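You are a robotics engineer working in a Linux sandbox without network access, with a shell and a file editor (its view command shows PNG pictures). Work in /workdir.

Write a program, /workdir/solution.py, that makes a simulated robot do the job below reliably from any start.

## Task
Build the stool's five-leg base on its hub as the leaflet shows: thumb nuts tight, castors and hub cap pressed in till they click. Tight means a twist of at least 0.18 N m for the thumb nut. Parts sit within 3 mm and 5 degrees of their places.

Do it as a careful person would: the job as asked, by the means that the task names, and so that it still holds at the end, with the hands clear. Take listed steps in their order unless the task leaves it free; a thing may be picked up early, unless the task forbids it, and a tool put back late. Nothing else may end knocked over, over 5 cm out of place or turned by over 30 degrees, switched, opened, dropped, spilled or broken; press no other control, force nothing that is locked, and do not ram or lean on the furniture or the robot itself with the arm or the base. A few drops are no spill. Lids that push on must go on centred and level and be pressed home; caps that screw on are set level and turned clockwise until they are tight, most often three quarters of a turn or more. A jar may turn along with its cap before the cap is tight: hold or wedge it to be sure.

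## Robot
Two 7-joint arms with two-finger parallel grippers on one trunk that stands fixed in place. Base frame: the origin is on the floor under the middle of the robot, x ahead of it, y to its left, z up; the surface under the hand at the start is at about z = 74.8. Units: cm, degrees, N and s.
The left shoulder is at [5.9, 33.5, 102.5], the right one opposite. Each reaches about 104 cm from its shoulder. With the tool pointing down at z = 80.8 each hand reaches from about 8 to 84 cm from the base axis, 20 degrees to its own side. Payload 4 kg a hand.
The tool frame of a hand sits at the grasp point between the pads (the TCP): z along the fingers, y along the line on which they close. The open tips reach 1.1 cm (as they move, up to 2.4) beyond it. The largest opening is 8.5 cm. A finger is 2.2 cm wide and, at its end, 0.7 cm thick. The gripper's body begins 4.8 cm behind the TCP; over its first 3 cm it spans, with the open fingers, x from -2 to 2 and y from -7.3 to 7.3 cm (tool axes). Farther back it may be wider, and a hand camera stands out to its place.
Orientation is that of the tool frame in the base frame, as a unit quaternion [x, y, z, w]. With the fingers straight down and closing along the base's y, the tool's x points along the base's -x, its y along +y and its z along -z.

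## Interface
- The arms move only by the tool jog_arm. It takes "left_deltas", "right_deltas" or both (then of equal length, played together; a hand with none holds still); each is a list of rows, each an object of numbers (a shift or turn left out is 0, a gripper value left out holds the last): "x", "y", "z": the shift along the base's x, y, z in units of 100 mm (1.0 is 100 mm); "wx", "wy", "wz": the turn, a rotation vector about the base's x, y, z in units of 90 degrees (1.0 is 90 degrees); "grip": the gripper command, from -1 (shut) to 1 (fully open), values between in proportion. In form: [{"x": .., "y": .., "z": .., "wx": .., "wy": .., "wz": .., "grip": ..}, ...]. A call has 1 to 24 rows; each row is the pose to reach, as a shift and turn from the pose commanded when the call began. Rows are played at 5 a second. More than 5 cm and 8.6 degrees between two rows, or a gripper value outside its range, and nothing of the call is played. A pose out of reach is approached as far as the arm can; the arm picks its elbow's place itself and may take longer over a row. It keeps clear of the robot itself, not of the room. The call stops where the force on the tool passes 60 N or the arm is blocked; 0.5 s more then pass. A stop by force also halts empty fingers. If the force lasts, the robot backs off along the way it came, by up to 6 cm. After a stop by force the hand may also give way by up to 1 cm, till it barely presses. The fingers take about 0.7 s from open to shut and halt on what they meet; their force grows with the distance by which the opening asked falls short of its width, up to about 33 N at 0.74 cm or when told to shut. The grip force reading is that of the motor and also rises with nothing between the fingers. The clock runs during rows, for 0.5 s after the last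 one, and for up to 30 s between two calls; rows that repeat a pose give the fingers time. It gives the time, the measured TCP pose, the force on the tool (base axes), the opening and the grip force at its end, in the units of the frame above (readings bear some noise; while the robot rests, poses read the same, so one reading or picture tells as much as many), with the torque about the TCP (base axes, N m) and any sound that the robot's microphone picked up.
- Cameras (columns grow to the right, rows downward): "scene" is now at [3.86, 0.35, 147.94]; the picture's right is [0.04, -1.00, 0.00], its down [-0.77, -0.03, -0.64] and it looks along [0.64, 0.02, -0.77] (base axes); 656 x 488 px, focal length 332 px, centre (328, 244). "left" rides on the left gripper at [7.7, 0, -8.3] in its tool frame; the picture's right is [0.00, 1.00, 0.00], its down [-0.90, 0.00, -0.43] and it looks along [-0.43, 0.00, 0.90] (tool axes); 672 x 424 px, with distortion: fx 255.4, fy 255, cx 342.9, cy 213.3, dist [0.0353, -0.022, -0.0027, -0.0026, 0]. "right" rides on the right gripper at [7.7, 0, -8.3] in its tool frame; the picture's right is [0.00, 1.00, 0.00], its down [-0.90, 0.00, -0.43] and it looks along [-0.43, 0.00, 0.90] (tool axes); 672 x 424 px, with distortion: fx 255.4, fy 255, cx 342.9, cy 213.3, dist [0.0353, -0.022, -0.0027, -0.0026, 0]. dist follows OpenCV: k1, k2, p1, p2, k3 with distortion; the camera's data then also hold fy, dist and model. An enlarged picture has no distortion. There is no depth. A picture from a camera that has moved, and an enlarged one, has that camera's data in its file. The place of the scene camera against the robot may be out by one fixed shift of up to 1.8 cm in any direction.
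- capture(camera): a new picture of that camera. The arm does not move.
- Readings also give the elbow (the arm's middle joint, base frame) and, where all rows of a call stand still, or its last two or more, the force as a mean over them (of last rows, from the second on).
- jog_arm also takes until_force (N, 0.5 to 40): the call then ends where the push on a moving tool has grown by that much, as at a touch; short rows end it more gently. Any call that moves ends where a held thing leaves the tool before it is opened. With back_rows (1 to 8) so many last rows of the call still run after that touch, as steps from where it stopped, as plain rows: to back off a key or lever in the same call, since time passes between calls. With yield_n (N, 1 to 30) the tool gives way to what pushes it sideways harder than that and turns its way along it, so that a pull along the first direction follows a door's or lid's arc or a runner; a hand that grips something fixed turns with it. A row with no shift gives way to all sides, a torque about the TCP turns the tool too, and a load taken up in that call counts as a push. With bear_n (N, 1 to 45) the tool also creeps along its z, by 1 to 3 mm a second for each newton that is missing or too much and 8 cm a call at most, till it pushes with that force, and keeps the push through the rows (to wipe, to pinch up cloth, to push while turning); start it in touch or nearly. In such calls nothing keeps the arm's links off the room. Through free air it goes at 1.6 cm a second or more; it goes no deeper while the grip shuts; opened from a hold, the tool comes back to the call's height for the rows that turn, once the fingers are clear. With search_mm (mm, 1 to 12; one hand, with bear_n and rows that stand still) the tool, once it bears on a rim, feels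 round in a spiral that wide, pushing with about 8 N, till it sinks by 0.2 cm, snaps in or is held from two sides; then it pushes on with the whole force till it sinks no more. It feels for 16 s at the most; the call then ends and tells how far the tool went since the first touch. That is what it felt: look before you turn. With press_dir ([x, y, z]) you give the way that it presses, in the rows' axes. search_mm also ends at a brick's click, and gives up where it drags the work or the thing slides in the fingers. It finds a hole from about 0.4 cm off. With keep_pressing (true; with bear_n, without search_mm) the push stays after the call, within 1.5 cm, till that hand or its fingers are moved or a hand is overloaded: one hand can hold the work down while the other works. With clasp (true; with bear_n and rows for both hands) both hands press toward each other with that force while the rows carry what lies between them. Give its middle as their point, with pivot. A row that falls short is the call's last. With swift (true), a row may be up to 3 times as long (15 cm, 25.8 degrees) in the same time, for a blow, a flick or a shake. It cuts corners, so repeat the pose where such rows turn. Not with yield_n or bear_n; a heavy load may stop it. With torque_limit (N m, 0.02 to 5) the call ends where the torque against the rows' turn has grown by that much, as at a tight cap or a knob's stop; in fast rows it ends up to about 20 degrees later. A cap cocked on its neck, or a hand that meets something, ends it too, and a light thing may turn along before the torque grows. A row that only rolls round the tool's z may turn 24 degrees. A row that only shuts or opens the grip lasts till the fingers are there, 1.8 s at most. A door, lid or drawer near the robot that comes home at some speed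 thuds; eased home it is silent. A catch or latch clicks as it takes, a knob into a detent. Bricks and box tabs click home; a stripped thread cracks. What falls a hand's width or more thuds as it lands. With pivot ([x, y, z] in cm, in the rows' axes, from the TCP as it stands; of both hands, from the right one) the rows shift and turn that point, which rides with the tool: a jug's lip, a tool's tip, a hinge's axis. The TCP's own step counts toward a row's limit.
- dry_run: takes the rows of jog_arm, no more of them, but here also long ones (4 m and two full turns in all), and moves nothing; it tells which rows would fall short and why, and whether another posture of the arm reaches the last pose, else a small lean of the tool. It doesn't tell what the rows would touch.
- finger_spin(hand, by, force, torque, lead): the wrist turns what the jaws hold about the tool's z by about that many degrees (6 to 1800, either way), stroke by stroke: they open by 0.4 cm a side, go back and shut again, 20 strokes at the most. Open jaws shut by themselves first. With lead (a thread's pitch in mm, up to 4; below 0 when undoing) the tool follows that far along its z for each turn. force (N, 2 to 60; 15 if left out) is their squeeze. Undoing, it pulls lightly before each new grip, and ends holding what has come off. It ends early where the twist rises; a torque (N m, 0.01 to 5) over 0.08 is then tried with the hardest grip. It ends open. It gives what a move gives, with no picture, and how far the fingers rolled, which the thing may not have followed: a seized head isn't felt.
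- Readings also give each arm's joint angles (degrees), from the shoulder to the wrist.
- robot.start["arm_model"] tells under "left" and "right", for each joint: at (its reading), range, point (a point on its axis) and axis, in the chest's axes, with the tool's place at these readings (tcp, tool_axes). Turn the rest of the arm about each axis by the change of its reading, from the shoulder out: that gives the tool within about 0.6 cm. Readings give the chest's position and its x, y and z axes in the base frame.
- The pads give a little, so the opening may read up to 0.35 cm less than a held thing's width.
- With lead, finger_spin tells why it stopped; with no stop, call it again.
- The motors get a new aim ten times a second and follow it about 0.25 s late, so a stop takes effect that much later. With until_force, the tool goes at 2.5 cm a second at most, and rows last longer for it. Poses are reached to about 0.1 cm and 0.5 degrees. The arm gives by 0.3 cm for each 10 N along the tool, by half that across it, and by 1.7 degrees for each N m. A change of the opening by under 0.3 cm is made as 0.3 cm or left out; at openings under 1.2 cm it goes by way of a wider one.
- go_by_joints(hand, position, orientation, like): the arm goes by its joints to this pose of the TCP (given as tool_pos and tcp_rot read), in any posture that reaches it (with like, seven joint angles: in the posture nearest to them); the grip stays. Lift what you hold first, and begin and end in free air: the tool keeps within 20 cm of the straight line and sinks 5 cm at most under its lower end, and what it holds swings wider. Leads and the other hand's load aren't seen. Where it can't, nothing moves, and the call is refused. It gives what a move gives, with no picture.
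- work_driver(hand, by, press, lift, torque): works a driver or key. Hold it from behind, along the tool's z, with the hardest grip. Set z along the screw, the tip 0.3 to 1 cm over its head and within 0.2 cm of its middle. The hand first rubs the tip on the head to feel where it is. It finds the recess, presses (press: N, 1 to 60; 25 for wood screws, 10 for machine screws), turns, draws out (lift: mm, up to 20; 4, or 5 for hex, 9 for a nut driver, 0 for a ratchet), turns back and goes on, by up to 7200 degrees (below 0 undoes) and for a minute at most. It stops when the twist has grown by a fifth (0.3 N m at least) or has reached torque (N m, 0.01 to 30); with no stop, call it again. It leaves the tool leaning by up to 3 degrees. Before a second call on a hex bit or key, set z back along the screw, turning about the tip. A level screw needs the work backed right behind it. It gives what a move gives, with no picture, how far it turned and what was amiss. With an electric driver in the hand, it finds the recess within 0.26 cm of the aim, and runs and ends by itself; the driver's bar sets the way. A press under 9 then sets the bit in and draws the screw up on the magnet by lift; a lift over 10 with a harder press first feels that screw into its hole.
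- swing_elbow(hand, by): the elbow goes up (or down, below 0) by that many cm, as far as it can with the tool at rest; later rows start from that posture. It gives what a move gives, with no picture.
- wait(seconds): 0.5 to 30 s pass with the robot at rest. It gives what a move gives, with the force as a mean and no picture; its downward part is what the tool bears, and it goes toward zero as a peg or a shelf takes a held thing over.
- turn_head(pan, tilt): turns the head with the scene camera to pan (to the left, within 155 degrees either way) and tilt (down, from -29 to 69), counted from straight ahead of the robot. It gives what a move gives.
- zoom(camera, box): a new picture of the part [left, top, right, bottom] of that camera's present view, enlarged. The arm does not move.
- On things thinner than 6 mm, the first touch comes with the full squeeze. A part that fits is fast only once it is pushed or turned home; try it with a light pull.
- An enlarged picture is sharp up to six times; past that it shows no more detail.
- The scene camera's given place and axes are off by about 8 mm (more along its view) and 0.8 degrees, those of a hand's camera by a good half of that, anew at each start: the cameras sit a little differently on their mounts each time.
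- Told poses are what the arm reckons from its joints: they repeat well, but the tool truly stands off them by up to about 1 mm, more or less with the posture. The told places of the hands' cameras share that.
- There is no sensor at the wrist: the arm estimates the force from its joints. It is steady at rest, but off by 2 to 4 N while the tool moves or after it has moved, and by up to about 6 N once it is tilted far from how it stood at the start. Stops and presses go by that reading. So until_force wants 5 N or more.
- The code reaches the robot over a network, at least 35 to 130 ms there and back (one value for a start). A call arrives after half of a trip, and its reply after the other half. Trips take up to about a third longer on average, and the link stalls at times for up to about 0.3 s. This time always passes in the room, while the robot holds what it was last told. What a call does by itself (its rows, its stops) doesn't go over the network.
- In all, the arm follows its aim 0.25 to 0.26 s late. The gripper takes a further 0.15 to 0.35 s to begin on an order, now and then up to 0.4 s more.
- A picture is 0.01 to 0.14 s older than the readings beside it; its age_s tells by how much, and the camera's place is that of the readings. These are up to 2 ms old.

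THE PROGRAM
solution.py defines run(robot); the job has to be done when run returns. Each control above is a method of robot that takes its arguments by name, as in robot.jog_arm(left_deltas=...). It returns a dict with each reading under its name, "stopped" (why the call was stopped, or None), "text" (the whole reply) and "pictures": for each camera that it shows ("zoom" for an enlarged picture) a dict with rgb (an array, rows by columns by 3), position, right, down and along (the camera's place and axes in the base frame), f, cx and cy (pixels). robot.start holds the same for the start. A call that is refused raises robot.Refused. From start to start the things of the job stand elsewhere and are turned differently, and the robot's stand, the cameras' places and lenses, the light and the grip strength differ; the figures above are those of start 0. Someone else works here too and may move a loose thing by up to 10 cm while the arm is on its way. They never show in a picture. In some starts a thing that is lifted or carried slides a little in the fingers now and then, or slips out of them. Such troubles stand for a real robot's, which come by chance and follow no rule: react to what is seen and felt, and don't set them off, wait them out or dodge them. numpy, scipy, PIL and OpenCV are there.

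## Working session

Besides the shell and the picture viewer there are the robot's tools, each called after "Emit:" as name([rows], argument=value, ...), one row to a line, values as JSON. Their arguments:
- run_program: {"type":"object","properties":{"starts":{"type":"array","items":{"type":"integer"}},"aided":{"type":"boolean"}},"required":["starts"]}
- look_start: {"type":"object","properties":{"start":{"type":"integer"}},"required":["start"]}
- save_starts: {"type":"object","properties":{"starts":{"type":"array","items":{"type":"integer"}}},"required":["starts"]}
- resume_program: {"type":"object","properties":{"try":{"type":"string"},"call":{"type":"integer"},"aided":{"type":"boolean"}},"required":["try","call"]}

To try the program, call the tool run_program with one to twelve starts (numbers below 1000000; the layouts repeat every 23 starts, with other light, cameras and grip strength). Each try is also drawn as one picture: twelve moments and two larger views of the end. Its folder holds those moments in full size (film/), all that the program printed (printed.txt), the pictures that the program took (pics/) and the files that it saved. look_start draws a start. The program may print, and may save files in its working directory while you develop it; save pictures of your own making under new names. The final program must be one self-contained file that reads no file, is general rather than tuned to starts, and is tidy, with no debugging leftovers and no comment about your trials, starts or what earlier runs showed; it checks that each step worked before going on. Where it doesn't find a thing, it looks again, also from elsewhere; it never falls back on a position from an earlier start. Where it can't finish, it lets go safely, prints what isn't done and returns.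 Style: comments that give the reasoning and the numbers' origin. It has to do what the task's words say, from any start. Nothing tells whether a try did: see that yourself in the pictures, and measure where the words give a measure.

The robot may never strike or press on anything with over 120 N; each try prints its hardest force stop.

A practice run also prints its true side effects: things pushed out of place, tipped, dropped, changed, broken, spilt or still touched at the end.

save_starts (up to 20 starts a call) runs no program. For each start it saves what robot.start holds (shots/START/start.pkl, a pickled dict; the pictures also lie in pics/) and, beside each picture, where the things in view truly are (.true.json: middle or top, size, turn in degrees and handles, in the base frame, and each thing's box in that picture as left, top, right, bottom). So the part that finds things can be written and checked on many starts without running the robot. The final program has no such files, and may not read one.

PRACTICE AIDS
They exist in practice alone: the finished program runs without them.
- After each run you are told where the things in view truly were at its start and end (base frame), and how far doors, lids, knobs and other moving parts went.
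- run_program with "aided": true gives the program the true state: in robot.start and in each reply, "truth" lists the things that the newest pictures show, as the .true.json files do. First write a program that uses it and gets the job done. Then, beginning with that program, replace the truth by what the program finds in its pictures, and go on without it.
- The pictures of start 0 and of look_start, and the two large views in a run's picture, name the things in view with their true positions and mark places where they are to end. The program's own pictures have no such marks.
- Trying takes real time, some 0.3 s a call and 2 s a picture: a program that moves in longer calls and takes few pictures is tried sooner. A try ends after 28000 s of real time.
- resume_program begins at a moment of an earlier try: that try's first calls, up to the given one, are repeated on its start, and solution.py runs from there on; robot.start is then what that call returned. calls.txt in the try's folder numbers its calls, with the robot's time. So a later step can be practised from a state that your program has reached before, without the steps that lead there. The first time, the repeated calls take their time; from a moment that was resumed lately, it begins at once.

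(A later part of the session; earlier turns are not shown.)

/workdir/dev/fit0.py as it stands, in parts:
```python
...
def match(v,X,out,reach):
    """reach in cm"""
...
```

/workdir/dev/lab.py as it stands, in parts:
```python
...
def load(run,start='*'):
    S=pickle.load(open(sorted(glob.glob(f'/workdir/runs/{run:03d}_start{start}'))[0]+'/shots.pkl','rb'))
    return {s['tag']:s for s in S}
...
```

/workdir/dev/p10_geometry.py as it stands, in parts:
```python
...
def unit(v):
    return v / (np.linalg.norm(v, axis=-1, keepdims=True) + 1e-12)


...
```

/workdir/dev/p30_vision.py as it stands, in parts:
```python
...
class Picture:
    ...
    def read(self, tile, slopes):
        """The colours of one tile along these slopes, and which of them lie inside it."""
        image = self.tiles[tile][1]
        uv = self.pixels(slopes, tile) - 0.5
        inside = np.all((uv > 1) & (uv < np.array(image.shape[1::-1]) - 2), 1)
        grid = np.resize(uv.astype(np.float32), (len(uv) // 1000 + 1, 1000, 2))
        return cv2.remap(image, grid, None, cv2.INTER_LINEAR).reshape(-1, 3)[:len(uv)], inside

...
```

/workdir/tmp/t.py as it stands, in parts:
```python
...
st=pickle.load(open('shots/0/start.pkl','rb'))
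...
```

```bash
cd /workdir; cat dev/x0.py; echo -------; cat dev/x1.py; echo -------; cat dev/x2.py; echo ------; cat dev/k0.py; echo -----; tail -60 solution.py; ls runs
```

```text
import numpy as np, cv2, pickle, time
from scipy.spatial.transform import Rotation as Rot
def Rz(a): return Rot.from_euler('z',a,degrees=True).as_matrix()
DOWN=np.diag([-1.,1,-1])
class B:
    def __init__(s,robot):
        s.r=robot; s.last=robot.start; s.shots=[]
    def call(s,name,**k):
        t=time.time()
        r=getattr(s.r,name)(**k)
        if 'left_tool_pos' in r: s.last=r
        s.dt=time.time()-t
        return r
    def pose(s,h):
        return np.array(s.last[h+'_tool_pos']),Rot.from_quat(s.last[h+'_tcp_rot']).as_matrix()
    def move(s,h,p,R=None,grip=None,step=4.5,via=None,**k):
        p0,R0=s.pose(h); p=np.array(p,float)
        R=R0 if R is None else R
        rv=Rot.from_matrix(R@R0.T).as_rotvec(degrees=True)
        n=max(1,int(np.ceil(max(np.linalg.norm(p-p0)/step,np.linalg.norm(rv)/8.0))))
        rows=[]
        for i in range(1,n+1):
            d=(p-p0)*i/n/10; w=rv*i/n/90
            row=dict(x=d[0],y=d[1],z=d[2],wx=w[0],wy=w[1],wz=w[2])
            if grip is not None: row['grip']=grip
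            rows.append({a:float(b) for a,b in row.items()})
        r=s.call('jog_arm',**{h+'_deltas':rows},**k)
        return r
    def show(s,h,tag=''):
        r=s.last
        print(tag,'t',r['clock'],r[h+'_tool_pos'],r[h+'_tcp_rot'],'F',r[h+'_force'],'T',r[h+'_torque'],'w',r[h+'_grip_width'],r[h+'_gripper_force'],'q',r[h+'_joint angles'],r['stopped'],'dt %.1f'%s.dt)
    def snap(s,cam,tag,box=None):
        r=s.call('capture',camera=cam) if box is None else s.call('zoom',camera=cam,box=[float(b) for b in box])
        pic=dict(r['pictures'][cam if box is None else 'zoom']); pic['tag']=tag; pic['cam']=cam
        if cam!='scene': pic['tool']=s.pose(cam)
        s.shots.append(pic); return pic
    def save(s): pickle.dump(s.shots,open('shots.pkl','wb'))
def proj(pic,X):
    d=np.asarray(X,float)-pic['position']; z=d@pic['along']
    return np.stack([pic['cx']+pic['f']*(d@pic['right'])/z,pic['cy']+pic['f']*(d@pic['down'])/z],-1)
-------
def Ry(a): return Rot.from_euler('y',a,degrees=True).as_matrix()
def Rx(a): return Rot.from_euler('x',a,degrees=True).as_matrix()
def ik(b,h,p,R):
    c=b.chain[h]; sg=1 if h=='right' else -1
    w=p-31*R[:,2]; az=np.degrees(np.arctan2(w[1]+sg*33.5,w[0]-6))
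    seeds=[[sg*az+d,30,-d,80,q5,q6,0] for d in (0,-30,30) for q5,q6 in ((0,70),(80,70),(-80,70),(0,-40))]
    q,e=c.solve(seeds,p,R,40); q[:,[0,2,4,6]]=(q[:,[0,2,4,6]]+180)%360-180
    m=np.minimum(q-c.lo,c.hi-q).min(1)
    cost=(e>1e-3)*1000+np.maximum(0,15-m)*10+np.abs(q[:,2])*0.2+np.abs(q[:,4])*0.05+(q[:,5]<0)*20
    i=np.argmin(cost); return q[i],e[i],m[i]
def go(b,h,p,R):
    p=np.array(p,float)
    q,e,m=ik(b,h,p,R)
    try:
        b.call('go_by_joints',hand=h,position=[float(v) for v in p],orientation=[float(v) for v in Rot.from_matrix(R).as_quat()],like=[float(v) for v in q])
    except b.r.Refused as ex:
        print('refused',ex,q.round(),e,m); return False
    b.show(h,str(p.round(2))+str(q.round()))
    return True
CAMP=np.array([7.7,0,-8.3])
def lookpose(X,d,yaw,tilt=0,roll=0):
    R=Rz(yaw)@DOWN@Ry(tilt)@Rx(roll)
    v=np.array([-0.22,0,0.975])
    return np.array(X)-R@(CAMP+d*v),R
def zoomat(b,h,tag,X,r,full=True):
    p=b.snap(h,tag)
    c=proj(p,X); s=p['f']*r/((np.array(X)-p['position'])@p['along'])
    return b.snap(h,tag+'z',[max(0,c[0]-s*1.58),max(0,c[1]-s),min(672,c[0]+s*1.58),min(424,c[1]+s)])
def mk(robot):
    b=B(robot); st=robot.start
    b.chain={h:Chain(st['arm_model'][h],np.array(st['chest position'])) for h in ('left','right')}
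    return b
import sys
sys.stdout=open('log.txt','w',buffering=1)
def grip(b,h,w):
    r=b.call('jog_arm',**{h+'_deltas':[{'grip':float(np.clip(w/4.25-1,-1,1))}]}); b.show(h,'grip %.1f'%w); return r
-------
_proj=proj
exec(open('/workdir/dev/fit0.py').read()); exec(open('/workdir/dev/models0.py').read())
cal=pickle.load(open('/workdir/tmp/cal4.pkl','rb'))
GC=dict(r=2.0,w=2.16,gap=.46,rc=1.475,e=.26,rg=1.77,dome=2.2,hi=2.05,ho=2.3,hw=2.07,a0=5.7,a1=174.3,off=1.7,tip=4.77,rs=.545,c0=2.85,c1=2.56,rn=.83,n1=-.04)
GN=dict(r0=1.33,r1=1.305,r2=1.215,hb=1.19,h=2.4,rb=.68)
GL=dict(L=12.8,r0=1.6,r1=1.35,x0=2.0,x1=11.8,w1=1.145,h=2.4,q0=.345,q1=.575)
GR=dict(ri=2.45,R=6.8,t=.45,ro=2.86,h=1.2,q=.36,Rs=5.2)
GP=dict(rp=1.85,h0=.87,R=2.35,h1=1.65,rt=2.15,h=1.8)
SH=dict(castor=castor(GC),nut=nut(GN),leg=leg(GL),ring=ring(GR),cap=cap(GP))
def tool(b,h): p,R=b.pose(h); return pose(p,R)
def mv(b,h,T,tag='',**k):
    r=b.move(h,T[:3,3],T[:3,:3],**k); b.show(h,tag)
    ex={a:c for a,c in r.items() if not a.startswith(('left','right','chest','head')) and a not in('text','pictures','clock','stopped','truth') and not a.startswith('stopped')}
    if ex: print('   ',ex)
    return r
def goT(b,h,T): return go(b,h,T[:3,3],T[:3,:3])
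def fitv(b,h,name,T,tag,r=4,reaches=(.4,.3,.2,.1,.07),sig=(.03,.003)):
    sh=SH[name]; pic=zoomat(b,h,tag,carried(T,sh.middle),r); v=V(pic,cal[h][4:])
    g,x=geofit(lambda g:sh,{},[],lambda x,k:T@nudge(x),np.zeros(6),[v],reaches,None,lambda p:p*np.repeat(sig,3),False)
    print('fit',tag,x.round(2)); T=T@nudge(x); b.shots.append(dict(tag=tag+'d',rgb=draw(v,sh,T))); return T
def axes(y,z,p): return pose(p,np.stack([np.cross(y,z),y,z],1))
def press(b,h,tag,n=1,**k):
    r=b.call('jog_arm',**{h+'_deltas':[{}]*n},**k); b.show(h,tag)
    print('   ',{a:c for a,c in r.items() if not a.startswith(('left','right','chest','head')) and a not in('text','pictures','clock','stopped','truth') and not a.startswith('stopped')}); return r
def up(z): return shift(0,0,z)

def show2(s,h,tag=''):
    r=s.last
    if tag and tag[0]!='[': print(tag,r[h+'_tool_pos'],'F',r[h+'_force'],'T',r[h+'_torque'],'w',r[h+'_grip_width'],(r['stopped'] or '')[:70])
B.show=show2
def mk2(robot):
    b=B(robot); st=pickle.load(open('/workdir/shots/0/start.pkl','rb'))
    b.chain={h:Chain(st['arm_model'][h],np.array(st['chest position'])) for h in ('left','right')}
    if 'left_tool_pos' not in b.last: b.call('wait',seconds=0.5)
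    return b
HUB={h:shift(*cal[h][:3])@turn(EZ,-0.33) for h in cal}
def best(b,h,Gs,Ts):
    sc=[min((lambda r:r[2]-1000*(r[1]>1e-3))(ik(b,h,(T@G)[:3,3],(T@G)[:3,:3])) for T in Ts) for G in Gs]
    return Gs[int(np.argmax(sc))]
def pick(b,h,name,T,Gs,Tg,w,tag,r,look=True):
    G=best(b,h,Gs,[T,Tg]); goT(b,h,up(10)@T@G); grip(b,h,w)
    if look: T=fitv(b,h,name,T,tag+'pre',r)
    mv(b,h,T@G,'down',step=1.5,until_force=8); grip(b,h,0); mv(b,h,up(12)@T@G)
    return G
def rest(b,h,Tg,G): print('   rest',step_of(inverse(Tg)@tool(b,h)@inverse(G)).round(2))
------
class Chain:
    def __init__(self, model, chest):
        self.at = np.array(model["at"], float)
        self.point = np.array(model["point"], float) + chest
        self.axis = np.array(model["axis"], float)
        self.axis /= np.linalg.norm(self.axis, axis=1)[:, None]
        self.lo, self.hi = np.array(model["range"], float).T
        self.tcp = np.array(model["tcp"], float) + chest
        self.axes = Rot.from_matrix(np.array(model["tool_axes"], float).T).as_matrix()
        self.cross = np.array([np.cross(np.eye(3), a) for a in self.axis])
    def forward(self, q):
        q = np.radians(np.atleast_2d(q) - self.at)
        R, t = np.tile(np.eye(3), (len(q), 1, 1)), np.zeros((len(q), 3))
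        points, axes = [], []
        for j, K in enumerate(self.cross):
            points.append(R @ self.point[j] + t)
            axes.append(R @ self.axis[j])
            R = R @ (np.eye(3) + np.sin(q[:, j, None, None]) * K + (1 - np.cos(q[:, j, None, None])) * (K @ K))
            t = points[-1] - R @ self.point[j]
        return R @ self.tcp + t, R @ self.axes, np.stack(points, 1), np.stack(axes, 1)
    def solve(self, q, p, R, rounds=25):
        q = np.array(np.atleast_2d(q), float)
        for _ in range(rounds):
            p1, R1, points, axes = self.forward(q)
            e = np.hstack([(p - p1) / 30, Rot.from_matrix(R @ R1.transpose(0, 2, 1)).as_rotvec()])
            J = np.concatenate([np.cross(axes, p1[:, None] - points) / 30, axes], 2).transpose(0, 2, 1)
            dq = (J.transpose(0, 2, 1) @ np.linalg.solve(J @ J.transpose(0, 2, 1) + 1e-3 * np.eye(6), e[..., None]))[..., 0]
            dq *= np.minimum(1, 0.5 / (np.abs(dq).max(1, keepdims=True) + 1e-9))
            q += np.degrees(dq)
        return q, np.linalg.norm(e, axis=1)
-----
    seeds=[[sg*az+d,30,-d,80,q5,q6,0] for d in (0,-30,30) for q5,q6 in ((0,70),(80,70),(-80,70),(0,-40))]
    q,e=c.solve(seeds,p,R,40); q[:,[0,2,4,6]]=(q[:,[0,2,4,6]]+180)%360-180
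    m=np.minimum(q-c.lo,c.hi-q).min(1)
    cost=(e>1e-3)*1000+np.maximum(0,15-m)*10+np.abs(q[:,2])*0.2+np.abs(q[:,4])*0.05+(q[:,5]<0)*20
    i=np.argmin(cost); return q[i],e[i],m[i]
def go(b,h,p,R):
    p=np.array(p,float)
    q,e,m=ik(b,h,p,R)
    try:
        b.call('go_by_joints',hand=h,position=[float(v) for v in p],orientation=[float(v) for v in Rot.from_matrix(R).as_quat()],like=[float(v) for v in q])
    except b.r.Refused as ex:
        print('refused',ex,q.round(),e,m); return False
    b.show(h,str(p.round(2))+str(q.round()))
    return True
CAMP=np.array([7.7,0,-8.3])
def lookpose(X,d,yaw,tilt=0,roll=0):
    R=Rz(yaw)@DOWN@Ry(tilt)@Rx(roll)
    v=np.array([-0.22,0,0.975])
    return np.array(X)-R@(CAMP+d*v),R
def zoomat(b,h,tag,X,r,full=True):
    p=b.snap(h,tag)
    c=proj(p,X); s=p['f']*r/((np.array(X)-p['position'])@p['along'])
    return b.snap(h,tag+'z',[max(0,c[0]-s*1.58),max(0,c[1]-s),min(672,c[0]+s*1.58),min(424,c[1]+s)])
def mk(robot):
    b=B(robot); st=robot.start
    b.chain={h:Chain(st['arm_model'][h],np.array(st['chest position'])) for h in ('left','right')}
    return b
import sys
sys.stdout=open('log.txt','w',buffering=1)
def grip(b,h,w):
    r=b.call('jog_arm',**{h+'_deltas':[{'grip':float(np.clip(w/4.25-1,-1,1))}]}); b.show(h,'grip %.1f'%w); return r
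import sys
sys.stdout=open('log.txt','w',buffering=1)
def run(robot):
    t0=time.time()
    b=mk(robot); b.shots.append(dict(tag='start',start={k:v for k,v in robot.start.items() if k!='pictures'}))
    b.move('right',[30,-58,105],Rz(-60)@DOWN) if False else None
    def mvs(h,p,R):
        p0,R0=b.pose(h); rv=Rot.from_matrix(R@R0.T).as_rotvec()
        n=int(np.ceil(max(np.linalg.norm(np.array(p)-p0)/90,np.degrees(np.linalg.norm(rv))/170)))
        for i in range(1,n+1): b.move(h,p0+(np.array(p)-p0)*i/n,Rot.from_rotvec(rv*i/n).as_matrix()@R0)
        print(h,np.round(p),b.last[h+'_tool_pos'],b.last[h+'_joint angles'],b.last[h+'_elbow'],b.last['stopped'])
    park={'right':([28,-60,104],Rz(-170)@DOWN),'left':([28,60,104],Rz(170)@DOWN)}
    for h in park: mvs(h,*park[h])
    b.call('turn_head',pan=0,tilt=50)
    r=b.call('capture',camera='scene'); b.snap('scene','full')
    for j,y in enumerate((100,235)):
        for i,x in enumerate((70,250,420)): b.snap('scene',f't{j}{i}',[x,y,x+190,y+141])
    b.shots.append(dict(tag='truth',truth=r['truth']))
    things=r['truth']
    while isinstance(things,dict): things=things.get('things') or things.get('scene')
    def P(n): return [np.array(t['centre']) for t in things if n in t['name']]
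    for h,sg in (('right',1),('left',-1)):
        L=[(np.array([53,4,77.]),26,-sg*170,12)]
        if sg==1: L+=[(P('ring')[0],19,-sg*170,9)]+[(p,19,-sg*y,6) for p,y in zip([p for p in P('castor') if p[0]<68][:3],(-170*-1,100,170))]+[(p,19,-sg*120,4) for p in P('nut') if p[0]<68][:1]
        else: L+=[(p,19,-sg*y,9) for p,y in zip([p for p in P('leg') if p[0]<68][:2],(170,100))]
        for i,(X,d,yaw,rad) in enumerate(L):
            mvs(h,*lookpose(X,d+3,yaw)); zoomat(b,h,f'{h}{i}',X,rad); b.shots[-1]['at']=X; b.shots[-2]['width']=b.last[h+'_grip_width']
        mvs(h,*park[h])
    b.save(); print('real',t0,time.time())
002_start0
003_start0
004_start0
005_start0
006_start0
007_start0
008_start0
009_start0
010_start3
010_start8
010_start9
011_start0
011_start1
011_start10
011_start11
011_start2
011_start4
011_start5
011_start6
011_start7
```

```bash
cd /workdir; cat tmp/t7.py; cat sh.py; cat mont.py; ls tmp | head -100; ls runs/011_start0 runs/009_start0
```

```text
# hand pictures: fit the scene into them (one rigid correction per picture), and gather colours per paint
exec(open('/workdir/dev/lab.py').read())
KN={k.name:k for k in FIXTURES+PARTS}
data={p:[] for p in range(10)}; ims=[]; keep=[]
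def gather(sc,pic,things,src):
    for th in things:
        g=carried(pose(th.centre)@frame_along(unit(th.centre-pic.eye)),square(90,th.kind.cell/3))
        c,f=pic.colours(g); d,p=sc.sight(pic,g.reshape(-1,3)); p=p.reshape(f.shape)
        for q in list(th.kind.paints)+[TABLE]:
            m=ndimage.binary_erosion(p==q,iterations=1 if q in(BLACK,BRASS,STEEL) else 2)&(f>0)
            v=c[m]
            if len(v): data[q].append((src,th.kind.name,v[np.random.permutation(len(v))[:150]]))
for s in range(12):
    S,pic,tr=head(s); things,table,bal=pickle.load(open(f'tmp/sv{s}.pkl','rb'))
    sc=Scene(); sc.table=table; pic.balance=bal
    for n,T,e in things:
        t=Thing(KN[n],T); t.edges=e; sc.things.append(t)
    gather(sc,pic,[t for t in sc.things if t.fixed or t.edges>.45],'head')
    for tag in S:
        if tag[:-1] in('left','right'):
            p=Picture(Camera(tag[:-1]),S[tag],gripper=(gripper_shape(8.5),pose(*S[tag]['tool']))); p.add(S[tag+'z'])
            s2=Scene(); s2.table=table; s2.things=[Thing(t.kind,t.pose.copy()) for t in sc.things if t.fixed]
            p.set_balance(s2)
            for t in s2.things[:]:
                if t.kind is not LEAFLET: t.pose=fit(s2,[p],t,t.pose,leeway((2,2,1),(1,1,2)),(4,4,3,2,1,.5,.3,.15))
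            s2.table_height=74+0*s2.all(STAND)[0].pose[2,3]; p.set_balance(s2); s2.ground=Heights(s2,s2.things)
            X=S[tag+'z']['at']; t0=time.time(); s2.search(p,PARTS,X,9)
            new=[t for t in s2.loose() if np.linalg.norm(t.centre-X)<6]
            print(s,tag,'%.1fs'%(time.time()-t0),' | '.join('%s t%.0f c%.1f e%.2f'%(t.kind.name,angle_between(t.pose[:3,2],EZ),t.colour,t.edges) for t in new)) if (not new and tag[-1]!='0') or any(t.edges<.55 for t in new) else 0
            gather(s2,p,[t for t in s2.loose() if t.edges>.45]+(s2.all(STAND) if tag[-1]=='0' else []),'hand')
            mont([overlay(s2,p,1)],f'tmp/h{s}_{tag}.png',1,1)
            if s==5 and tag=='right1': mont([overlay(s2,p,0,grip=True,scale=2,bright=1.5)],'tmp/a.png',1,1)
pickle.dump(data,open('tmp/cols.pkl','wb'))
import sys,pickle,glob
from mont import mont
# sh.py run cols scale idx...
run=sorted(glob.glob(f'runs/{int(sys.argv[1].split("_")[0]):03d}_start{sys.argv[1].split("_")[1] if "_" in sys.argv[1] else "*"}'))[0]
S=pickle.load(open(run+'/shots.pkl','rb'))
if len(sys.argv)==2: print([(i,s['tag']) for i,s in enumerate(S)])
else:
    sel=[S[int(i)] if i.lstrip('-').isdigit() else [s for s in S if s['tag']==i][0] for i in sys.argv[4:]]
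    mont([s['rgb'] for s in sel],'tmp/a.png',int(sys.argv[2]),float(sys.argv[3])); print([s['tag'] for s in sel])
import sys
from PIL import Image
def mont(files, out, cols=2, scale=1.0):
    ims=[Image.open(f).convert('RGB') if isinstance(f,str) else Image.fromarray(f) for f in files]
    ims=[i.resize((int(i.width*scale),int(i.height*scale)),Image.LANCZOS) for i in ims]
    w=max(i.width for i in ims);h=max(i.height for i in ims)
    rows=(len(ims)+cols-1)//cols
    M=Image.new('RGB',(w*cols,h*rows))
    for k,i in enumerate(ims): M.paste(i,((k%cols)*w,(k//cols)*h))
    M.save(out)
if __name__=='__main__':
    mont(sys.argv[4:],sys.argv[1],int(sys.argv[2]),float(sys.argv[3]))
a.png
a.py
b.png
c.png
cal4.pkl
cols.pkl
e10.py
e11.py
h0_left0.png
h0_left1.png
h0_left2.png
h0_right0.png
h0_right1.png
h0_right2.png
h0_right3.png
h0_right4.png
h0_right5.png
h10_left0.png
h10_left1.png
h10_left2.png
h10_right0.png
h10_right1.png
h10_right2.png
h10_right3.png
h10_right4.png
h10_right5.png
h11_left0.png
h11_left1.png
h11_left2.png
h11_right0.png
h11_right1.png
h11_right2.png
h11_right3.png
h11_right4.png
h11_right5.png
h1_left0.png
h1_left1.png
h1_left2.png
h1_right0.png
h1_right1.png
h1_right2.png
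h1_right3.png
h1_right4.png
h1_right5.png
h2_left0.png
h2_left1.png
h2_left2.png
h2_right0.png
h2_right1.png
h2_right2.png
h2_right3.png
h2_right4.png
h2_right5.png
h4_left0.png
h4_left1.png
h4_left2.png
h4_right0.png
h4_right1.png
h4_right2.png
h4_right3.png
h4_right4.png
h4_right5.png
h5_left0.png
h5_left1.png
h5_left2.png
h5_right0.png
h5_right1.png
h5_right2.png
h5_right3.png
h5_right4.png
h5_right5.png
h6_left0.png
h6_left1.png
h6_left2.png
h6_right0.png
h6_right1.png
h6_right2.png
h6_right3.png
h6_right4.png
h6_right5.png
h7_left0.png
h7_left1.png
h7_left2.png
h7_right0.png
h7_right1.png
h7_right2.png
h7_right3.png
p10_new.py
prof
sv0.pkl
sv1.pkl
sv10.pkl
sv11.pkl
sv2.pkl
sv3.pkl
sv4.pkl
sv5.pkl
sv6.pkl
sv7.pkl
sv8.pkl
runs/009_start0:
calls.txt
film
film.png
log.txt
pics
printed.txt
shots.pkl
solution.py

runs/011_start0:
calls.txt
film
film.png
log.txt
pics
printed.txt
shots.pkl
solution.py
```

View /workdir/tmp/top1.png

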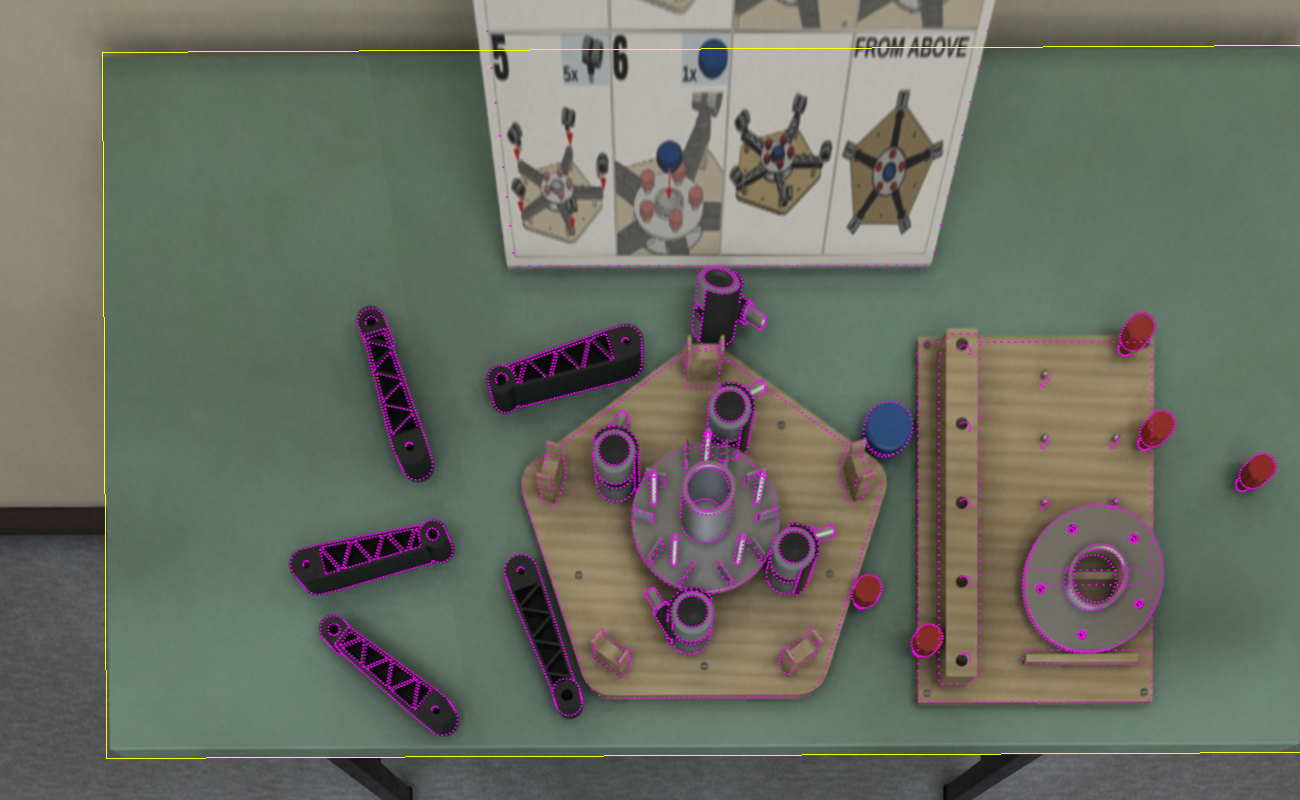

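```bash
cd /workdir; grep -h -i "short" runs/00[2-9]*/printed.txt runs/00[2-9]*/log.txt | cut -c1-600 | head -8; echo; cut -c1-260 runs/009_start0/log.txt | head -70
```

```text
{'stopped': None, 'text': 'right hand would fall short: row 1, 2, 3 (row 1: joint 6, 7 at its end (1 is at the shoulder); short by 29.9 cm and 0.0 degrees; another posture of the arm reaches the last pose)', 'right hand would fall short': 'row 1, 2, 3 (row 1: joint 6, 7 at its end (1 is at the shoulder); short by 29.9 cm and 0.0 degrees; another posture of the arm reaches the last pose)', 'pictures': {}}

grip 7.5 [41.12, -34.36, 88.03] F [-1.0, -1.9, -1.8] T [0.44, -0.13, -0.1] w 7.57 
fit rpre [ 0.08  0.04 -0.07 -0.06 -0.25 -0.66]
down [41.14, -34.49, 78.03] F [-0.4, 0.5, -0.4] T [-0.03, -0.12, -0.04] w 7.57 
grip 0.0 [41.14, -34.5, 78.04] F [-0.8, 1.1, -0.8] T [-0.2, -0.2, -0.03] w 5.72 
lifted [41.17, -34.43, 89.9] F [-0.1, -1.1, 0.4] T [0.43, -0.03, 0.0] w 0.88 stopped in row 3 (right hand): the held thing left the tool; the comma
low [41.07, -34.37, 80.04] F [-0.2, -0.7, -0.8] T [0.21, -0.04, -0.04] w 0.0 
high [41.12, -34.44, 88.11] F [1.1, -0.5, -1.9] T [0.28, 0.13, -0.14] w 0.0 
fit r [ 0.23  0.05 -0.14 -0.62 -0.66  1.24]
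over [49.89, 4.5, 90.59] F [1.1, -1.3, -0.6] T [0.17, 0.11, -0.15] w 0.0 
fit r2 [ 0.18 -0.03 -0.19  0.06 -1.29 -0.91]
   rest [ 0.03  0.01  2.13  0.03 -0.   -0.26]
ins [49.76, 4.39, 82.46] F [-2.4, 1.3, 0.0] T [-0.06, -0.25, 0.06] w 0.0 
   rest [ 0.   -0.05 -0.34 -0.19 -0.01  0.21]
grip 7.5 [49.8, 4.41, 82.47] F [-0.7, 0.5, 0.0] T [0.05, -0.11, -0.12] w 7.52 
fit rend [ 0.05 -0.04  0.03 -0.84  1.95  0.2 ]
grip 4.5 [54.28, -30.17, 88.45] F [-2.1, 0.1, -3.6] T [0.24, -0.37, -0.04] w 4.51 
down [54.33, -30.24, 78.42] F [-1.1, -0.2, -0.8] T [0.07, -0.23, -0.13] w 4.51 
grip 0.0 [54.33, -30.23, 78.43] F [-0.9, -0.2, -0.8] T [0.07, -0.21, -0.14] w 2.6 
[41.5, 39.9, 1.1, 85.6, -0.5, 54.4, 154.2]
fit n3 [-0.01 -0.03  0.11 -0.03 -0.09  9.94]
ins [45.84, 1.48, 84.8] F [-1.5, -2.1, -2.6] T [0.33, -0.09, 0.08] w 2.55 stopped in row 5 (right hand): the force on the tool changed by as muc
   rest [-0.01 -0.    0.87 -0.25 -0.33  9.86]
turn [45.84, 1.48, 84.8] F [-2.2, -1.4, -3.2] T [0.16, -0.18, -0.05] w 2.55 
{'stopped': None, 'clock': 352.5, "right joints allow a turn about the tool's z of": [100.0, -350.0]} 2.965684652328491 -82.5
   rest [ 0.02  0.03  0.87  0.04 -0.23 88.27]
turn [45.8, 1.54, 84.67] F [-4.2, -1.5, -2.2] T [0.22, -0.05, 0.08] w 2.53 
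{'stopped': None, 'clock': 363.2, "right joints allow a turn about the tool's z of": [100.0, -350.0]} 3.0188331604003906 -85.0
   rest [-0.02  0.13  0.74  0.44 -0.71 87.7 ]
turn [45.79, 1.49, 84.66] F [-3.1, -2.1, -1.3] T [0.07, 0.05, 0.01] w 2.6 
{'stopped': None, 'clock': 374.0, "right joints allow a turn about the tool's z of": [90.0, -350.0]} 2.841409206390381 -87.4
   rest [-0.03  0.06  0.73  0.18 -0.47 87.86]
turn [45.8, 1.52, 84.52] F [-4.4, 0.2, -3.1] T [0.13, -0.24, -0.03] w 2.6 
{'stopped': None, 'clock': 384.8, "right joints allow a turn about the tool's z of": [90.0, -350.0]} 3.977846622467041 -89.5
   rest [-0.03  0.12  0.59  0.7  -0.7  87.7 ]
turn [45.79, 1.46, 84.44] F [-0.3, -2.8, -3.1] T [-0.14, 0.03, -0.15] w 2.64 
{'stopped': None, 'clock': 395.6, "right joints allow a turn about the tool's z of": [90.0, -350.0]} 3.3507206439971924 -87.6
   rest [-0.03  0.01  0.51  0.04 -0.23 87.7 ]
turn [45.79, 1.47, 84.37] F [-1.6, -1.0, 0.1] T [0.06, -0.13, -0.01] w 2.6 stopped in row 13 (right hand): the torque grew by the amount asked; t
{'stopped': 'stopped in row 13 (right hand): the torque grew by the amount asked; the commanded pose is now the measured one', 'clock': 408.3, "right joints allow a turn about the tool's z of": [100.0, -350.0], 'stopped in row 13 (right hand)': 'the torque gre
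   rest [-0.03  0.03  0.44  0.18 -0.35 89.24]
spin [45.79, 1.43, 84.24] F [1.3, -0.1, -4.9] T [0.25, 0.21, -0.16] w 3.92 the twist at the wrist rose to the torque asked for
   rest [ -0.04   0.02   0.31   0.37  -0.63 118.04]
{'stopped': 'the twist at the wrist rose to the torque asked for', 'clock': 477.4, 'fingers rolled': 736.0, 'strokes': 6}
grip 4.0 [45.79, 1.43, 84.24] F [1.0, -0.1, -5.1] T [0.24, 0.17, -0.16] w 3.92 
fit n3end [ 0.22 -0.37  1.   -0.   -0.03  0.03]
grip 6.0 [42.77, -19.28, 91.13] F [0.2, 2.0, -1.5] T [-0.11, 0.09, -0.22] w 6.01 
fit cpre [ 0.03 -0.06  0.04 -0.66  0.23 -0.03]
down [42.73, -19.24, 81.16] F [0.6, 1.2, -0.6] T [0.04, 0.11, -0.06] w 6.01 
grip 0.0 [42.72, -19.24, 81.15] F [0.9, 1.0, -1.3] T [0.08, 0.16, -0.05] w 4.4 
fit c [ 0.08  0.06 -0.04 -0.13  3.08 -0.25]
   rest [-0.03 -0.    2.39 -0.28 -0.36 -0.04]
ins [34.43, -6.75, 84.1] F [-0.1, -0.1, -1.0] T [0.03, -0.06, -0.04] w 4.4 stopped in row 9 (right hand): the force on the tool changed by as muc
   rest [-0.01  0.06  0.24  0.    0.15  0.08]
press [34.4, -6.72, 84.03] F [-3.3, -3.6, 14.5] T [0.1, -0.18, 0.04] w 4.4 
    {}
   rest [-0.01  0.02  0.17  0.07  0.73 -0.03]
{'stopped': None, 'clock': 500.0, "right joints allow a turn about the tool's z of": [230.0, -250.0]}
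press [34.32, -6.77, 83.81] F [-5.0, -5.1, 26.3] T [0.03, 0.17, -0.16] w 4.4 
    {'heard': 'snap'}
   rest [ 0.08  0.01 -0.05  0.04  0.62 -0.03]
{'stopped': None, 'clock': 501.7, "right joints allow a turn about the tool's z of": [230.0, -250.0], 'heard': 'snap'}
press [34.4, -6.71, 83.42] F [-4.2, -4.6, 31.6] T [0.01, 0.08, -0.1] w 4.4 
    {}
   rest [-0.02  0.01 -0.44 -0.    0.51  0.08]
{'stopped': None, 'clock': 503.5, "right joints allow a turn about the tool's z of": [230.0, -250.0]}
press [34.51, -6.66, 81.95] F [-2.9, -2.8, 37.4] T [-0.06, -0.12, -0.03] w 4.4 
    {}
   rest [-0.14  0.03 -1.91  0.07  0.73  0.08]
{'stopped': None, 'clock': 505.2, "right joints allow a turn about the tool's z of": [230.0, -240.0]}
pull [34.51, -6.66, 81.96] F [-0.3, -1.3, 27.7] T [-0.04, 0.02, -0.04] w 4.4 
```

```bash
cd /workdir; cat > tmp/t8.py <<'E'
exec(open('/workdir/dev/lab.py').read())
import re,ast
for f in sorted(glob.glob('runs/011_start[147]/log.txt')):
    for l in open(f):
        m=re.match(r'(left|right) \[.*?\] (\[.*?\]) (\[.*?\]) (\[.*?\]) (.*)',l)
        if not m: continue
        h=m[1]; p,q,e=[np.array(ast.literal_eval(m[k])) for k in (2,3,4)]; sd=1 if h=='left' else -1
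        sh=np.array([5.9,33.5*sd,102.5]); w=p+31*EZ; a=unit(w-sh); up=unit(EZ-a*a[2]); out=np.cross(up,a)*sd
        print(h,p.round(0),q.round(0),'d %.0f swivel %.0f'%(np.linalg.norm(w-sh),np.degrees(np.arctan2((e-sh)@out,(e-sh)@up))),m[5][:50])
E
python tmp/t8.py; sed -n '/def run/,$p' runs/009_start0/solution.py | cut -c1-260
```

```text
right [ 28. -60. 104.] [-100.   14.  -60.   99.   12.   74.   47.] d 47 swivel 16 None
left [ 28.  60. 104.] [-38.   6.  15. 101.  -2.  73.  63.] d 47 swivel -2 None
right [52.  4. 97.] [ 20.  49. -47.  58.  34.  85. -48.] d 64 swivel 38 None
right [ 42. -44.  89.] [-56.  32. -57. 111.  33.  54.  -7.] d 42 swivel 30 None
right [38. -4. 91.] [  9.  36. -51. 100.  32.  60. -61.] d 48 swivel 30 None
right [ 46. -18.  91.] [-20.  46. -71. 101.  46.  69.  16.] d 47 swivel 47 None
right [53.  2. 91.] [ 16.  52. -46.  65.  35.  77. -48.] d 62 swivel 37 None
right [ 42. -24.  88.] [-30.  40. -68. 112.  44.  59.   1.] d 41 swivel 41 None
right [ 28. -60. 104.] [-110.   30.  -89.   99.   30.   82.   26.] d 47 swivel 42 None
left [52.  4. 97.] [ 25.  36. -13.  72.   8.  74. -28.] d 60 swivel 9 None
left [33. 26. 88.] [  1.  12. -14. 129.   4.  39.  -8.] d 33 swivel 4 None
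left [39. 13. 88.] [  8.  26. -30. 111.  18.  47.  32.] d 43 swivel 15 None
left [ 28.  60. 104.] [-47.   7.   5. 101.  -1.  73.  62.] d 47 swivel -0 None
right [ 28. -60. 104.] [-33.   6.  20. 101.  -2.  72.  64.] d 47 swivel -3 None
left [ 28.  60. 104.] [-33.   6.  20. 101.  -2.  73.  64.] d 47 swivel -3 None
right [52.  4. 97.] [ 34.  42. -11.  59.   7.  80. -33.] d 64 swivel 9 None
right [ 44. -26.  89.] [  2.  22. -10. 110.   5.  48.  -5.] d 43 swivel 5 None
right [55. -1. 91.] [ 28.  43.  -9.  69.   6.  68. -27.] d 61 swivel 8 None
right [ 62. -27.  90.] [ -8.  44. -27.  72.  20.  68.  60.] d 60 swivel 21 None
right [42. -8. 89.] [ 27.  28. -11. 101.   7.  52. -32.] d 48 swivel 7 None
right [ 52. -12.  88.] [ 10.  38. -23.  88.  16.  58.  23.] d 54 swivel 15 None
right [ 28. -60. 104.] [-48.   6.   3. 101.  -0.  72.  61.] d 47 swivel 0 None
left [52.  4. 97.] [ 27.  35. -10.  72.   6.  73. -27.] d 60 swivel 7 None
left [38. 51. 88.] [-31.  20.  -1. 115.   0.  44.  40.] d 40 swivel 1 None
left [45. 36. 88.] [-20.  25. -21. 111.  12.  46.  72.] d 42 swivel 10 None
left [ 28.  60. 104.] [-49.   7.   2. 101.  -0.  73.  61.] d 47 swivel 0 None
right [ 28. -60. 104.] [-39.   7.  14. 101.  -2.  73.  63.] d 47 swivel -2 None
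left [ 28.  60. 104.] [-47.   6.   5. 101.  -0.  73.  62.] d 47 swivel -0 None
right [52.  4. 97.] [ 32.  43. -15.  59.  10.  80. -35.] d 64 swivel 12 None
right [ 49. -22.  89.] [  3.  29. -16. 100.   9.  52. -12.] d 48 swivel 9 None
right [41. 14. 90.] [ 46.  45. -15.  67.  12.  70. -51.] d 62 swivel 12 None
right [ 65. -36.  88.] [-16.  50. -28.  65.  21.  70.  50.] d 62 swivel 23 None
right [ 28. -60. 104.] [-63.   7. -14. 100.   2.  72.  59.] d 47 swivel 3 None
left [52.  4. 97.] [ 20.  37. -23.  72.  14.  74. -32.] d 60 swivel 16 None
left [42. 34. 88.] [-20.  21. -22. 116.  11.  44.   1.] d 40 swivel 9 None
left [51. 54. 88.] [-47.  41. -38.  89.  27.  60.  83.] d 53 swivel 25 None
left [ 28.  60. 104.] [-72.   8. -24. 100.   4.  73.  57.] d 47 swivel 4 None
def run(robot):
    b=mk2(robot); h='right'
    T=shift(41.1,-34.4,75.6)@turn(EZ,-52); Tg=HUB[h]@shift(0,0,2.4)
    G=axes(EY,-EZ,[0,0,.45+2.02])
    G=pick(b,h,'ring',T,[G],Tg,7.5,'r',8); b.show(h,'lifted')
    mv(b,h,up(2)@T@G,'low'); mv(b,h,up(10)@T@G,'high')
    G=inverse(fitv(b,h,'ring',tool(b,h)@inverse(G),'r',8))@tool(b,h)
    mv(b,h,up(8)@Tg@G,'over'); mv(b,h,up(2.5)@Tg@G)
    G=inverse(fitv(b,h,'ring',tool(b,h)@inverse(G),'r2',8))@tool(b,h)
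    mv(b,h,up(2.0)@Tg@G); rest(b,h,Tg,G)
    mv(b,h,up(-.3)@Tg@G,'ins',step=.3,until_force=6); rest(b,h,Tg,G)
    if (tool(b,h)@inverse(G))[2,3]>Tg[2,3]+.5:
        press(b,h,'search',bear_n=8,search_mm=4); rest(b,h,Tg,G)
    grip(b,h,7.5); mv(b,h,up(11)@Tg@G); fitv(b,h,'ring',Tg,'rend',8)
    for k,(x,y,z) in zip((3,),((54.3,-30.2,74.8),)):
        T=shift(x,y,z); Tg=HUB[h]@turn(EZ,72*k)@shift(5.2,0,2.8)@turn(EZ,-72*k)
        G=axes(EY,-EZ,[0,0,1.25+2.4])@turn(EZ,-15)
        G=pick(b,h,'nut',T,[G],Tg,4.5,f'n{k}',2.5,False)
        goT(b,h,up(8)@Tg@G); mv(b,h,up(1.5)@Tg@G); print(b.last['right_joint angles'])
        G=inverse(fitv(b,h,'nut',tool(b,h)@inverse(G),f'n{k}',2.5,sig=(.03,.05)))@tool(b,h)
        W=Tg@G; W[:3,:3]=tool(b,h)[:3,:3]
        mv(b,h,up(1.3)@W); mv(b,h,up(-.3)@W,'ins',step=.2,until_force=5); rest(b,h,Tg,G)
        for i in range(9):
            r=b.call('jog_arm',right_deltas=[{'grip':-1}]+[{'wz':-j*23.5/90,'z':-j*23.5/360*.01,'grip':-1} for j in range(1,13)],torque_limit=0.15); b.show(h,'turn'); print(ex(r),b.dt,b.last['right_joint angles'][6]); rest(b,h,Tg,G)
            if r['stopped']: break
            r=b.call('jog_arm',right_deltas=[{'grip':-.1}]+[{'wz':j*23.5/90,'grip':-.1} for j in range(1,13)])
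        r=b.call('finger_spin',hand=h,by=1800,lead=1.0,torque=0.25,force=15); b.show(h,'spin'); rest(b,h,Tg,G); print(ex(r))
        grip(b,h,4); mv(b,h,up(8)@tool(b,h)); fitv(b,h,'nut',Tg,f'n{k}end',3,sig=(.03,.05))
    T=shift(51.628,-20.067,74)@turn(EZ,-.347)@shift(-7.7,0,3.26)@turn(EZ,148)@shift(1.7,0,2.85)
    Tg=HUB[h]@turn(EZ,216)@shift(18+1.7,0,2.4+2.85)
    G=axes(-EY,-EZ,[-.3,0,1.0]); 
    if G[0,0]>0: G=G@turn(EZ,180)
    G=pick(b,h,'castor',T,[G],Tg,6,'c',5)
    goT(b,h,up(8)@Tg@G); mv(b,h,up(2.5)@Tg@G)
    G=inverse(fitv(b,h,'castor',tool(b,h)@inverse(G),'c',5))@tool(b,h)
    mv(b,h,up(2.3)@Tg@G); rest(b,h,Tg,G)
    mv(b,h,up(-.3)@Tg@G,'ins',step=.3,until_force=6); rest(b,h,Tg,G)
    for f in (15,25,35,44):
        r=press(b,h,'press',6,bear_n=f); rest(b,h,Tg,G); print(ex(r))
        if 'click' in r['text']: break
    mv(b,h,up(.4)@tool(b,h),'pull',step=.1,until_force=8); rest(b,h,Tg,G)
    mv(b,h,tool(b,h)@shift(-1.4,0,0)@turn(EZ,0)@shift(1.4,0,0),'swivel')
    grip(b,h,6); mv(b,h,up(8)@Tg@G); fitv(b,h,'castor',Tg,'cend',5)
    T=shift(72.6,-12.05,74); Tg=HUB[h]@shift(0,0,3.95-.87)
    G=axes(EY,-EZ,[0,0,.95+2.17])@turn(EZ,90)
    G=pick(b,h,'cap',T,[G],Tg,6.5,'p',4,False)
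    goT(b,h,up(8)@Tg@G); mv(b,h,up(1.5)@Tg@G)
    G=inverse(fitv(b,h,'cap',tool(b,h)@inverse(G),'p',4,sig=(.03,.05)))@tool(b,h)
    W=Tg@G; W[:3,:3]=tool(b,h)[:3,:3]
    mv(b,h,up(1.2)@W); mv(b,h,up(-.3)@W,'ins',step=.2,until_force=6); rest(b,h,Tg,G)
    for f in (15,25,35,44):
        r=press(b,h,'press',6,bear_n=f); rest(b,h,Tg,G); print(ex(r))
        if 'click' in r['text']: break
    grip(b,h,6); mv(b,h,up(8)@W); fitv(b,h,'cap',Tg,'pend',5)
    R=np.array([[0,0,1.],[1,0,0],[0,1,0]]).T
    for i,R in enumerate((Rz(-90)@DOWN@Ry(-50),Rz(-180)@DOWN@Rx(50),Rz(-180)@DOWN@Rx(-50))):
        if go(b,h,[48,0,102],R):
            p=b.snap('scene',f'g{i}',[230,100,480,290]); p['other']=tool(b,h)
    b.save()
```

```bash
cd /workdir; df -h . | tail -1; ls runs/011_start1/pics | head -20; head -c 700 runs/011_start1/pics/$(ls runs/011_start1/pics | grep json | tail -1); echo; head -20 runs/011_start1/calls.txt; python - <<'E'
exec(open('/workdir/dev/lab.py').read())
for s in (1,4,7):
    S=load(11,s); st=S['start']['start']; print(st['chest position'],st['left_tool_pos'],st['right_tool_pos'],st['left_joint angles'],st['right_joint angles'],st['left_tcp_rot'])
print(S['truth']['truth'] if len(str(S['truth']['truth']))<900 else str(S['truth']['truth'])[:900])
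print({k:(v if k!='rgb' else v.shape) for k,v in S['right1z'].items()})
E
grep -h -A1 -i "search\|spin" runs/00[5-8]*/log.txt | cut -c1-330 | head -30
```

```text
/dev/vda        252G  2.2G   79G   3% /
000_left.json
000_left.png
000_right.json
000_right.png
000_scene.json
000_scene.png
006_scene.json
006_scene.png
007_scene.json
007_scene.png
008_zoom.json
008_zoom.png
009_zoom.json
009_zoom.png
010_zoom.json
010_zoom.png
011_zoom.json
011_zoom.png
012_zoom.json
012_zoom.png
{"position": [40.66, 5.46, 96.77], "right": [-0.9845, -0.1753, -0.0034], "down": [-0.1601, 0.8907, 0.4255], "along": [-0.0715, 0.4195, -0.9049], "f": 511.5, "cx": 332.3, "cy": 322.9, "age_s": 0.043}
1 5.1 s jog_arm
2 10.3 s jog_arm
3 11.5 s turn_head
4 11.6 s capture
5 11.7 s capture
6 11.8 s zoom
7 11.9 s zoom
8 12.1 s zoom
9 12.2 s zoom
10 12.3 s zoom
11 12.4 s zoom
12 17.1 s jog_arm
13 17.1 s capture
14 17.3 s zoom
15 20.8 s jog_arm
16 21.0 s capture
17 21.1 s zoom
18 24.3 s jog_arm
19 24.4 s capture
20 24.5 s zoom
[0.01, -0.01, 102.48] [44.06, 13.11, 108.44] [43.41, -32.72, 106.0] [6.4, 18.8, -30.2, 79.4, 9.4, 84.3, 143.7] [-53.3, 36.8, -92.9, 92.1, 36.7, 90.0, 139.6] [0.0, 1.0, 0.0, 0.0]
[0.01, 0.0, 102.48] [44.86, 30.66, 111.56] [44.78, -10.35, 109.15] [-7.4, 11.0, -13.5, 81.8, 2.5, 87.5, 174.1] [13.2, 20.8, -25.7, 74.6, 8.8, 86.5, 142.1] [0.0, 1.0, 0.0, 0.0]
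[0.0, -0.0, 102.48] [41.54, 19.68, 108.5] [53.07, -11.59, 102.21] [-9.8, 12.6, -38.2, 87.9, 7.9, 82.2, 151.2] [7.4, 33.0, -31.0, 70.3, 16.6, 80.9, 143.1] [-0.001, 1.0, 0.001, 0.0]
[{'name': 'stool leg', 'centre': [44.6, 33.7, 75.2], 'size': [15.8, 3.2, 2.4], 'yaw': 76.0, 'tilt': 0, 'foot_top_z': [74.0, 76.4]}, {'name': 'stool leg', 'centre': [51.8, 51.0, 75.2], 'size': [15.8, 3.2, 2.4], 'yaw': -89.0, 'tilt': 0, 'foot_top_z': [74.0, 76.4]}, {'name': 'stool leg', 'centre': [57.0, 47.8, 75.2], 'size': [15.8, 3.2, 2.4], 'yaw': -92.0, 'tilt': 0, 'foot_top_z': [74.0, 76.4]}, {'name': 'stool leg', 'centre': [65.7, 52.3, 75.2], 'size': [15.8, 3.2, 2.4], 'yaw': -114.0, 'tilt': 0, 'foot_top_z': [74.0, 76.4]}, {'name': 'stool leg', 'centre': [78.4, 54.6, 75.2], 'size': [15.8, 3.2, 2.4], 'yaw': -128.0, 'tilt': 0, 'foot_top_z': [74.0, 76.4]}, {'name': 'clamp ring', 'centre': [51.9, -21.3, 76.2], 'size': [13.6, 13.6, 1.2], 'yaw': -72.0, 'tilt': 0, 'foot_top_z': [75.6, 76.7]}, {'name': 'thumb nut', 'centre': [66.7, -33.4, 75.2], 'size': [2.6, 2.5, 2.4], 'yaw': 166.0, 'tilt': 0, 
{'position': array([ 56.59, -20.62,  97.74]), 'right': array([ 0.18, -0.98, -0.01]), 'down': array([-0.89, -0.16,  0.43]), 'along': array([-0.42, -0.07, -0.9 ]), 'f': 509.5, 'cx': 333.2, 'cy': 325.2, 'age_s': 0.032, 'rgb': (422, 672, 3), 'tag': 'right1z', 'cam': 'right', 'tool': (array([ 49.03, -21.92,  89.38]), array([[ 0.98,  0.18,  0.  ],
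       [ 0.18, -0.98,  0.01],
       [ 0.  , -0.01, -1.  ]])), 'at': array([ 51.9, -21.3,  76.2])}
search t 83.0 [42.33, -19.68, 79.53] [-0.453, 0.8, 0.182, 0.348] F [0.6, 0.2, 4.9] T [0.68, -0.2, 0.05] w 4.8 31.8 q [-23.1, 47.0, -13.8, 143.8, -124.2, 41.8, 21.2] None dt 10.8
    {'the right tool went since the first touch': [-0.01, 0.07, -0.01], 'truth': [{'name': 'stool leg', 'centre': [46.6, 23.7, 75.2], 'size': [15.8, 3.2, 2.4], 'yaw': 179.0, 'tilt': 0, 'foot_top_z': [74.0, 76.4]}, {'name': 'stool leg', 'centre': [35.6, 41.8, 75.2], 'size': [15.8, 3.2, 2.4], 'yaw': -84.0, 'tilt': 0, 'foot_top_z':
--
search [42.1, 10.18, 81.29] F [-1.8, 0.7, 0.4] T [-0.15, -0.23, -0.12] w 3.08 stopped in row 1 (left hand): it sank and bears again, or is held from
    {'the left tool went since the first touch': [0.01, 0.0, -2.97]}
--
spin [55.16, 4.46, 84.76] F [1.4, -0.3, -2.8] T [0.23, 0.08, -0.13] w 3.81 
   rest [ -0.12   0.1    0.58  -0.14  -0.26 119.69]
--
spin [55.23, 4.5, 84.54] F [-0.4, 0.3, -1.8] T [0.19, -0.16, -0.03] w 3.81 
   rest [ -0.07   0.14   0.36  -0.24  -0.18 129.88]
--
spin [55.22, 4.46, 84.49] F [-0.3, 1.1, -1.0] T [0.08, -0.01, -0.02] w 3.81 the twist at the wrist rose to the torque asked for
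   rest [  -0.09    0.01    0.31    0.88    0.44 -117.14]
--
search [45.78, 7.61, 84.93] F [1.4, 1.5, -1.4] T [0.07, 0.07, -0.01] w 2.64 stopped in row 1 (right hand): it sank and bears again, or is held fro
    {'the right tool went since the first touch': [-0.2, -0.07, -0.34]}
--
spin [45.78, 7.54, 84.72] F [-0.7, -0.9, -2.9] T [0.18, -0.22, -0.3] w 3.87 
   rest [  0.     0.08   0.46  -0.57  -0.53 119.73]
--
spin [45.75, 7.53, 84.62] F [0.6, 0.9, -3.1] T [0.04, 0.08, -0.15] w 3.87 
   rest [ -0.05   0.07   0.36  -0.59  -0.36 129.93]
--
spin [45.77, 7.53, 84.61] F [-0.9, 0.8, -2.7] T [0.0, -0.08, -0.07] w 3.92 the twist at the wrist rose to the torque asked for
   rest [  -0.15    0.02    0.35    1.44   -0.38 -124.75]
--
spin [45.83, 1.43, 84.72] F [1.2, 1.3, -2.5] T [-0.06, 0.23, -0.08] w 3.87 
   rest [ -0.01   0.04   0.43   0.29   0.03 109.75]
--
```

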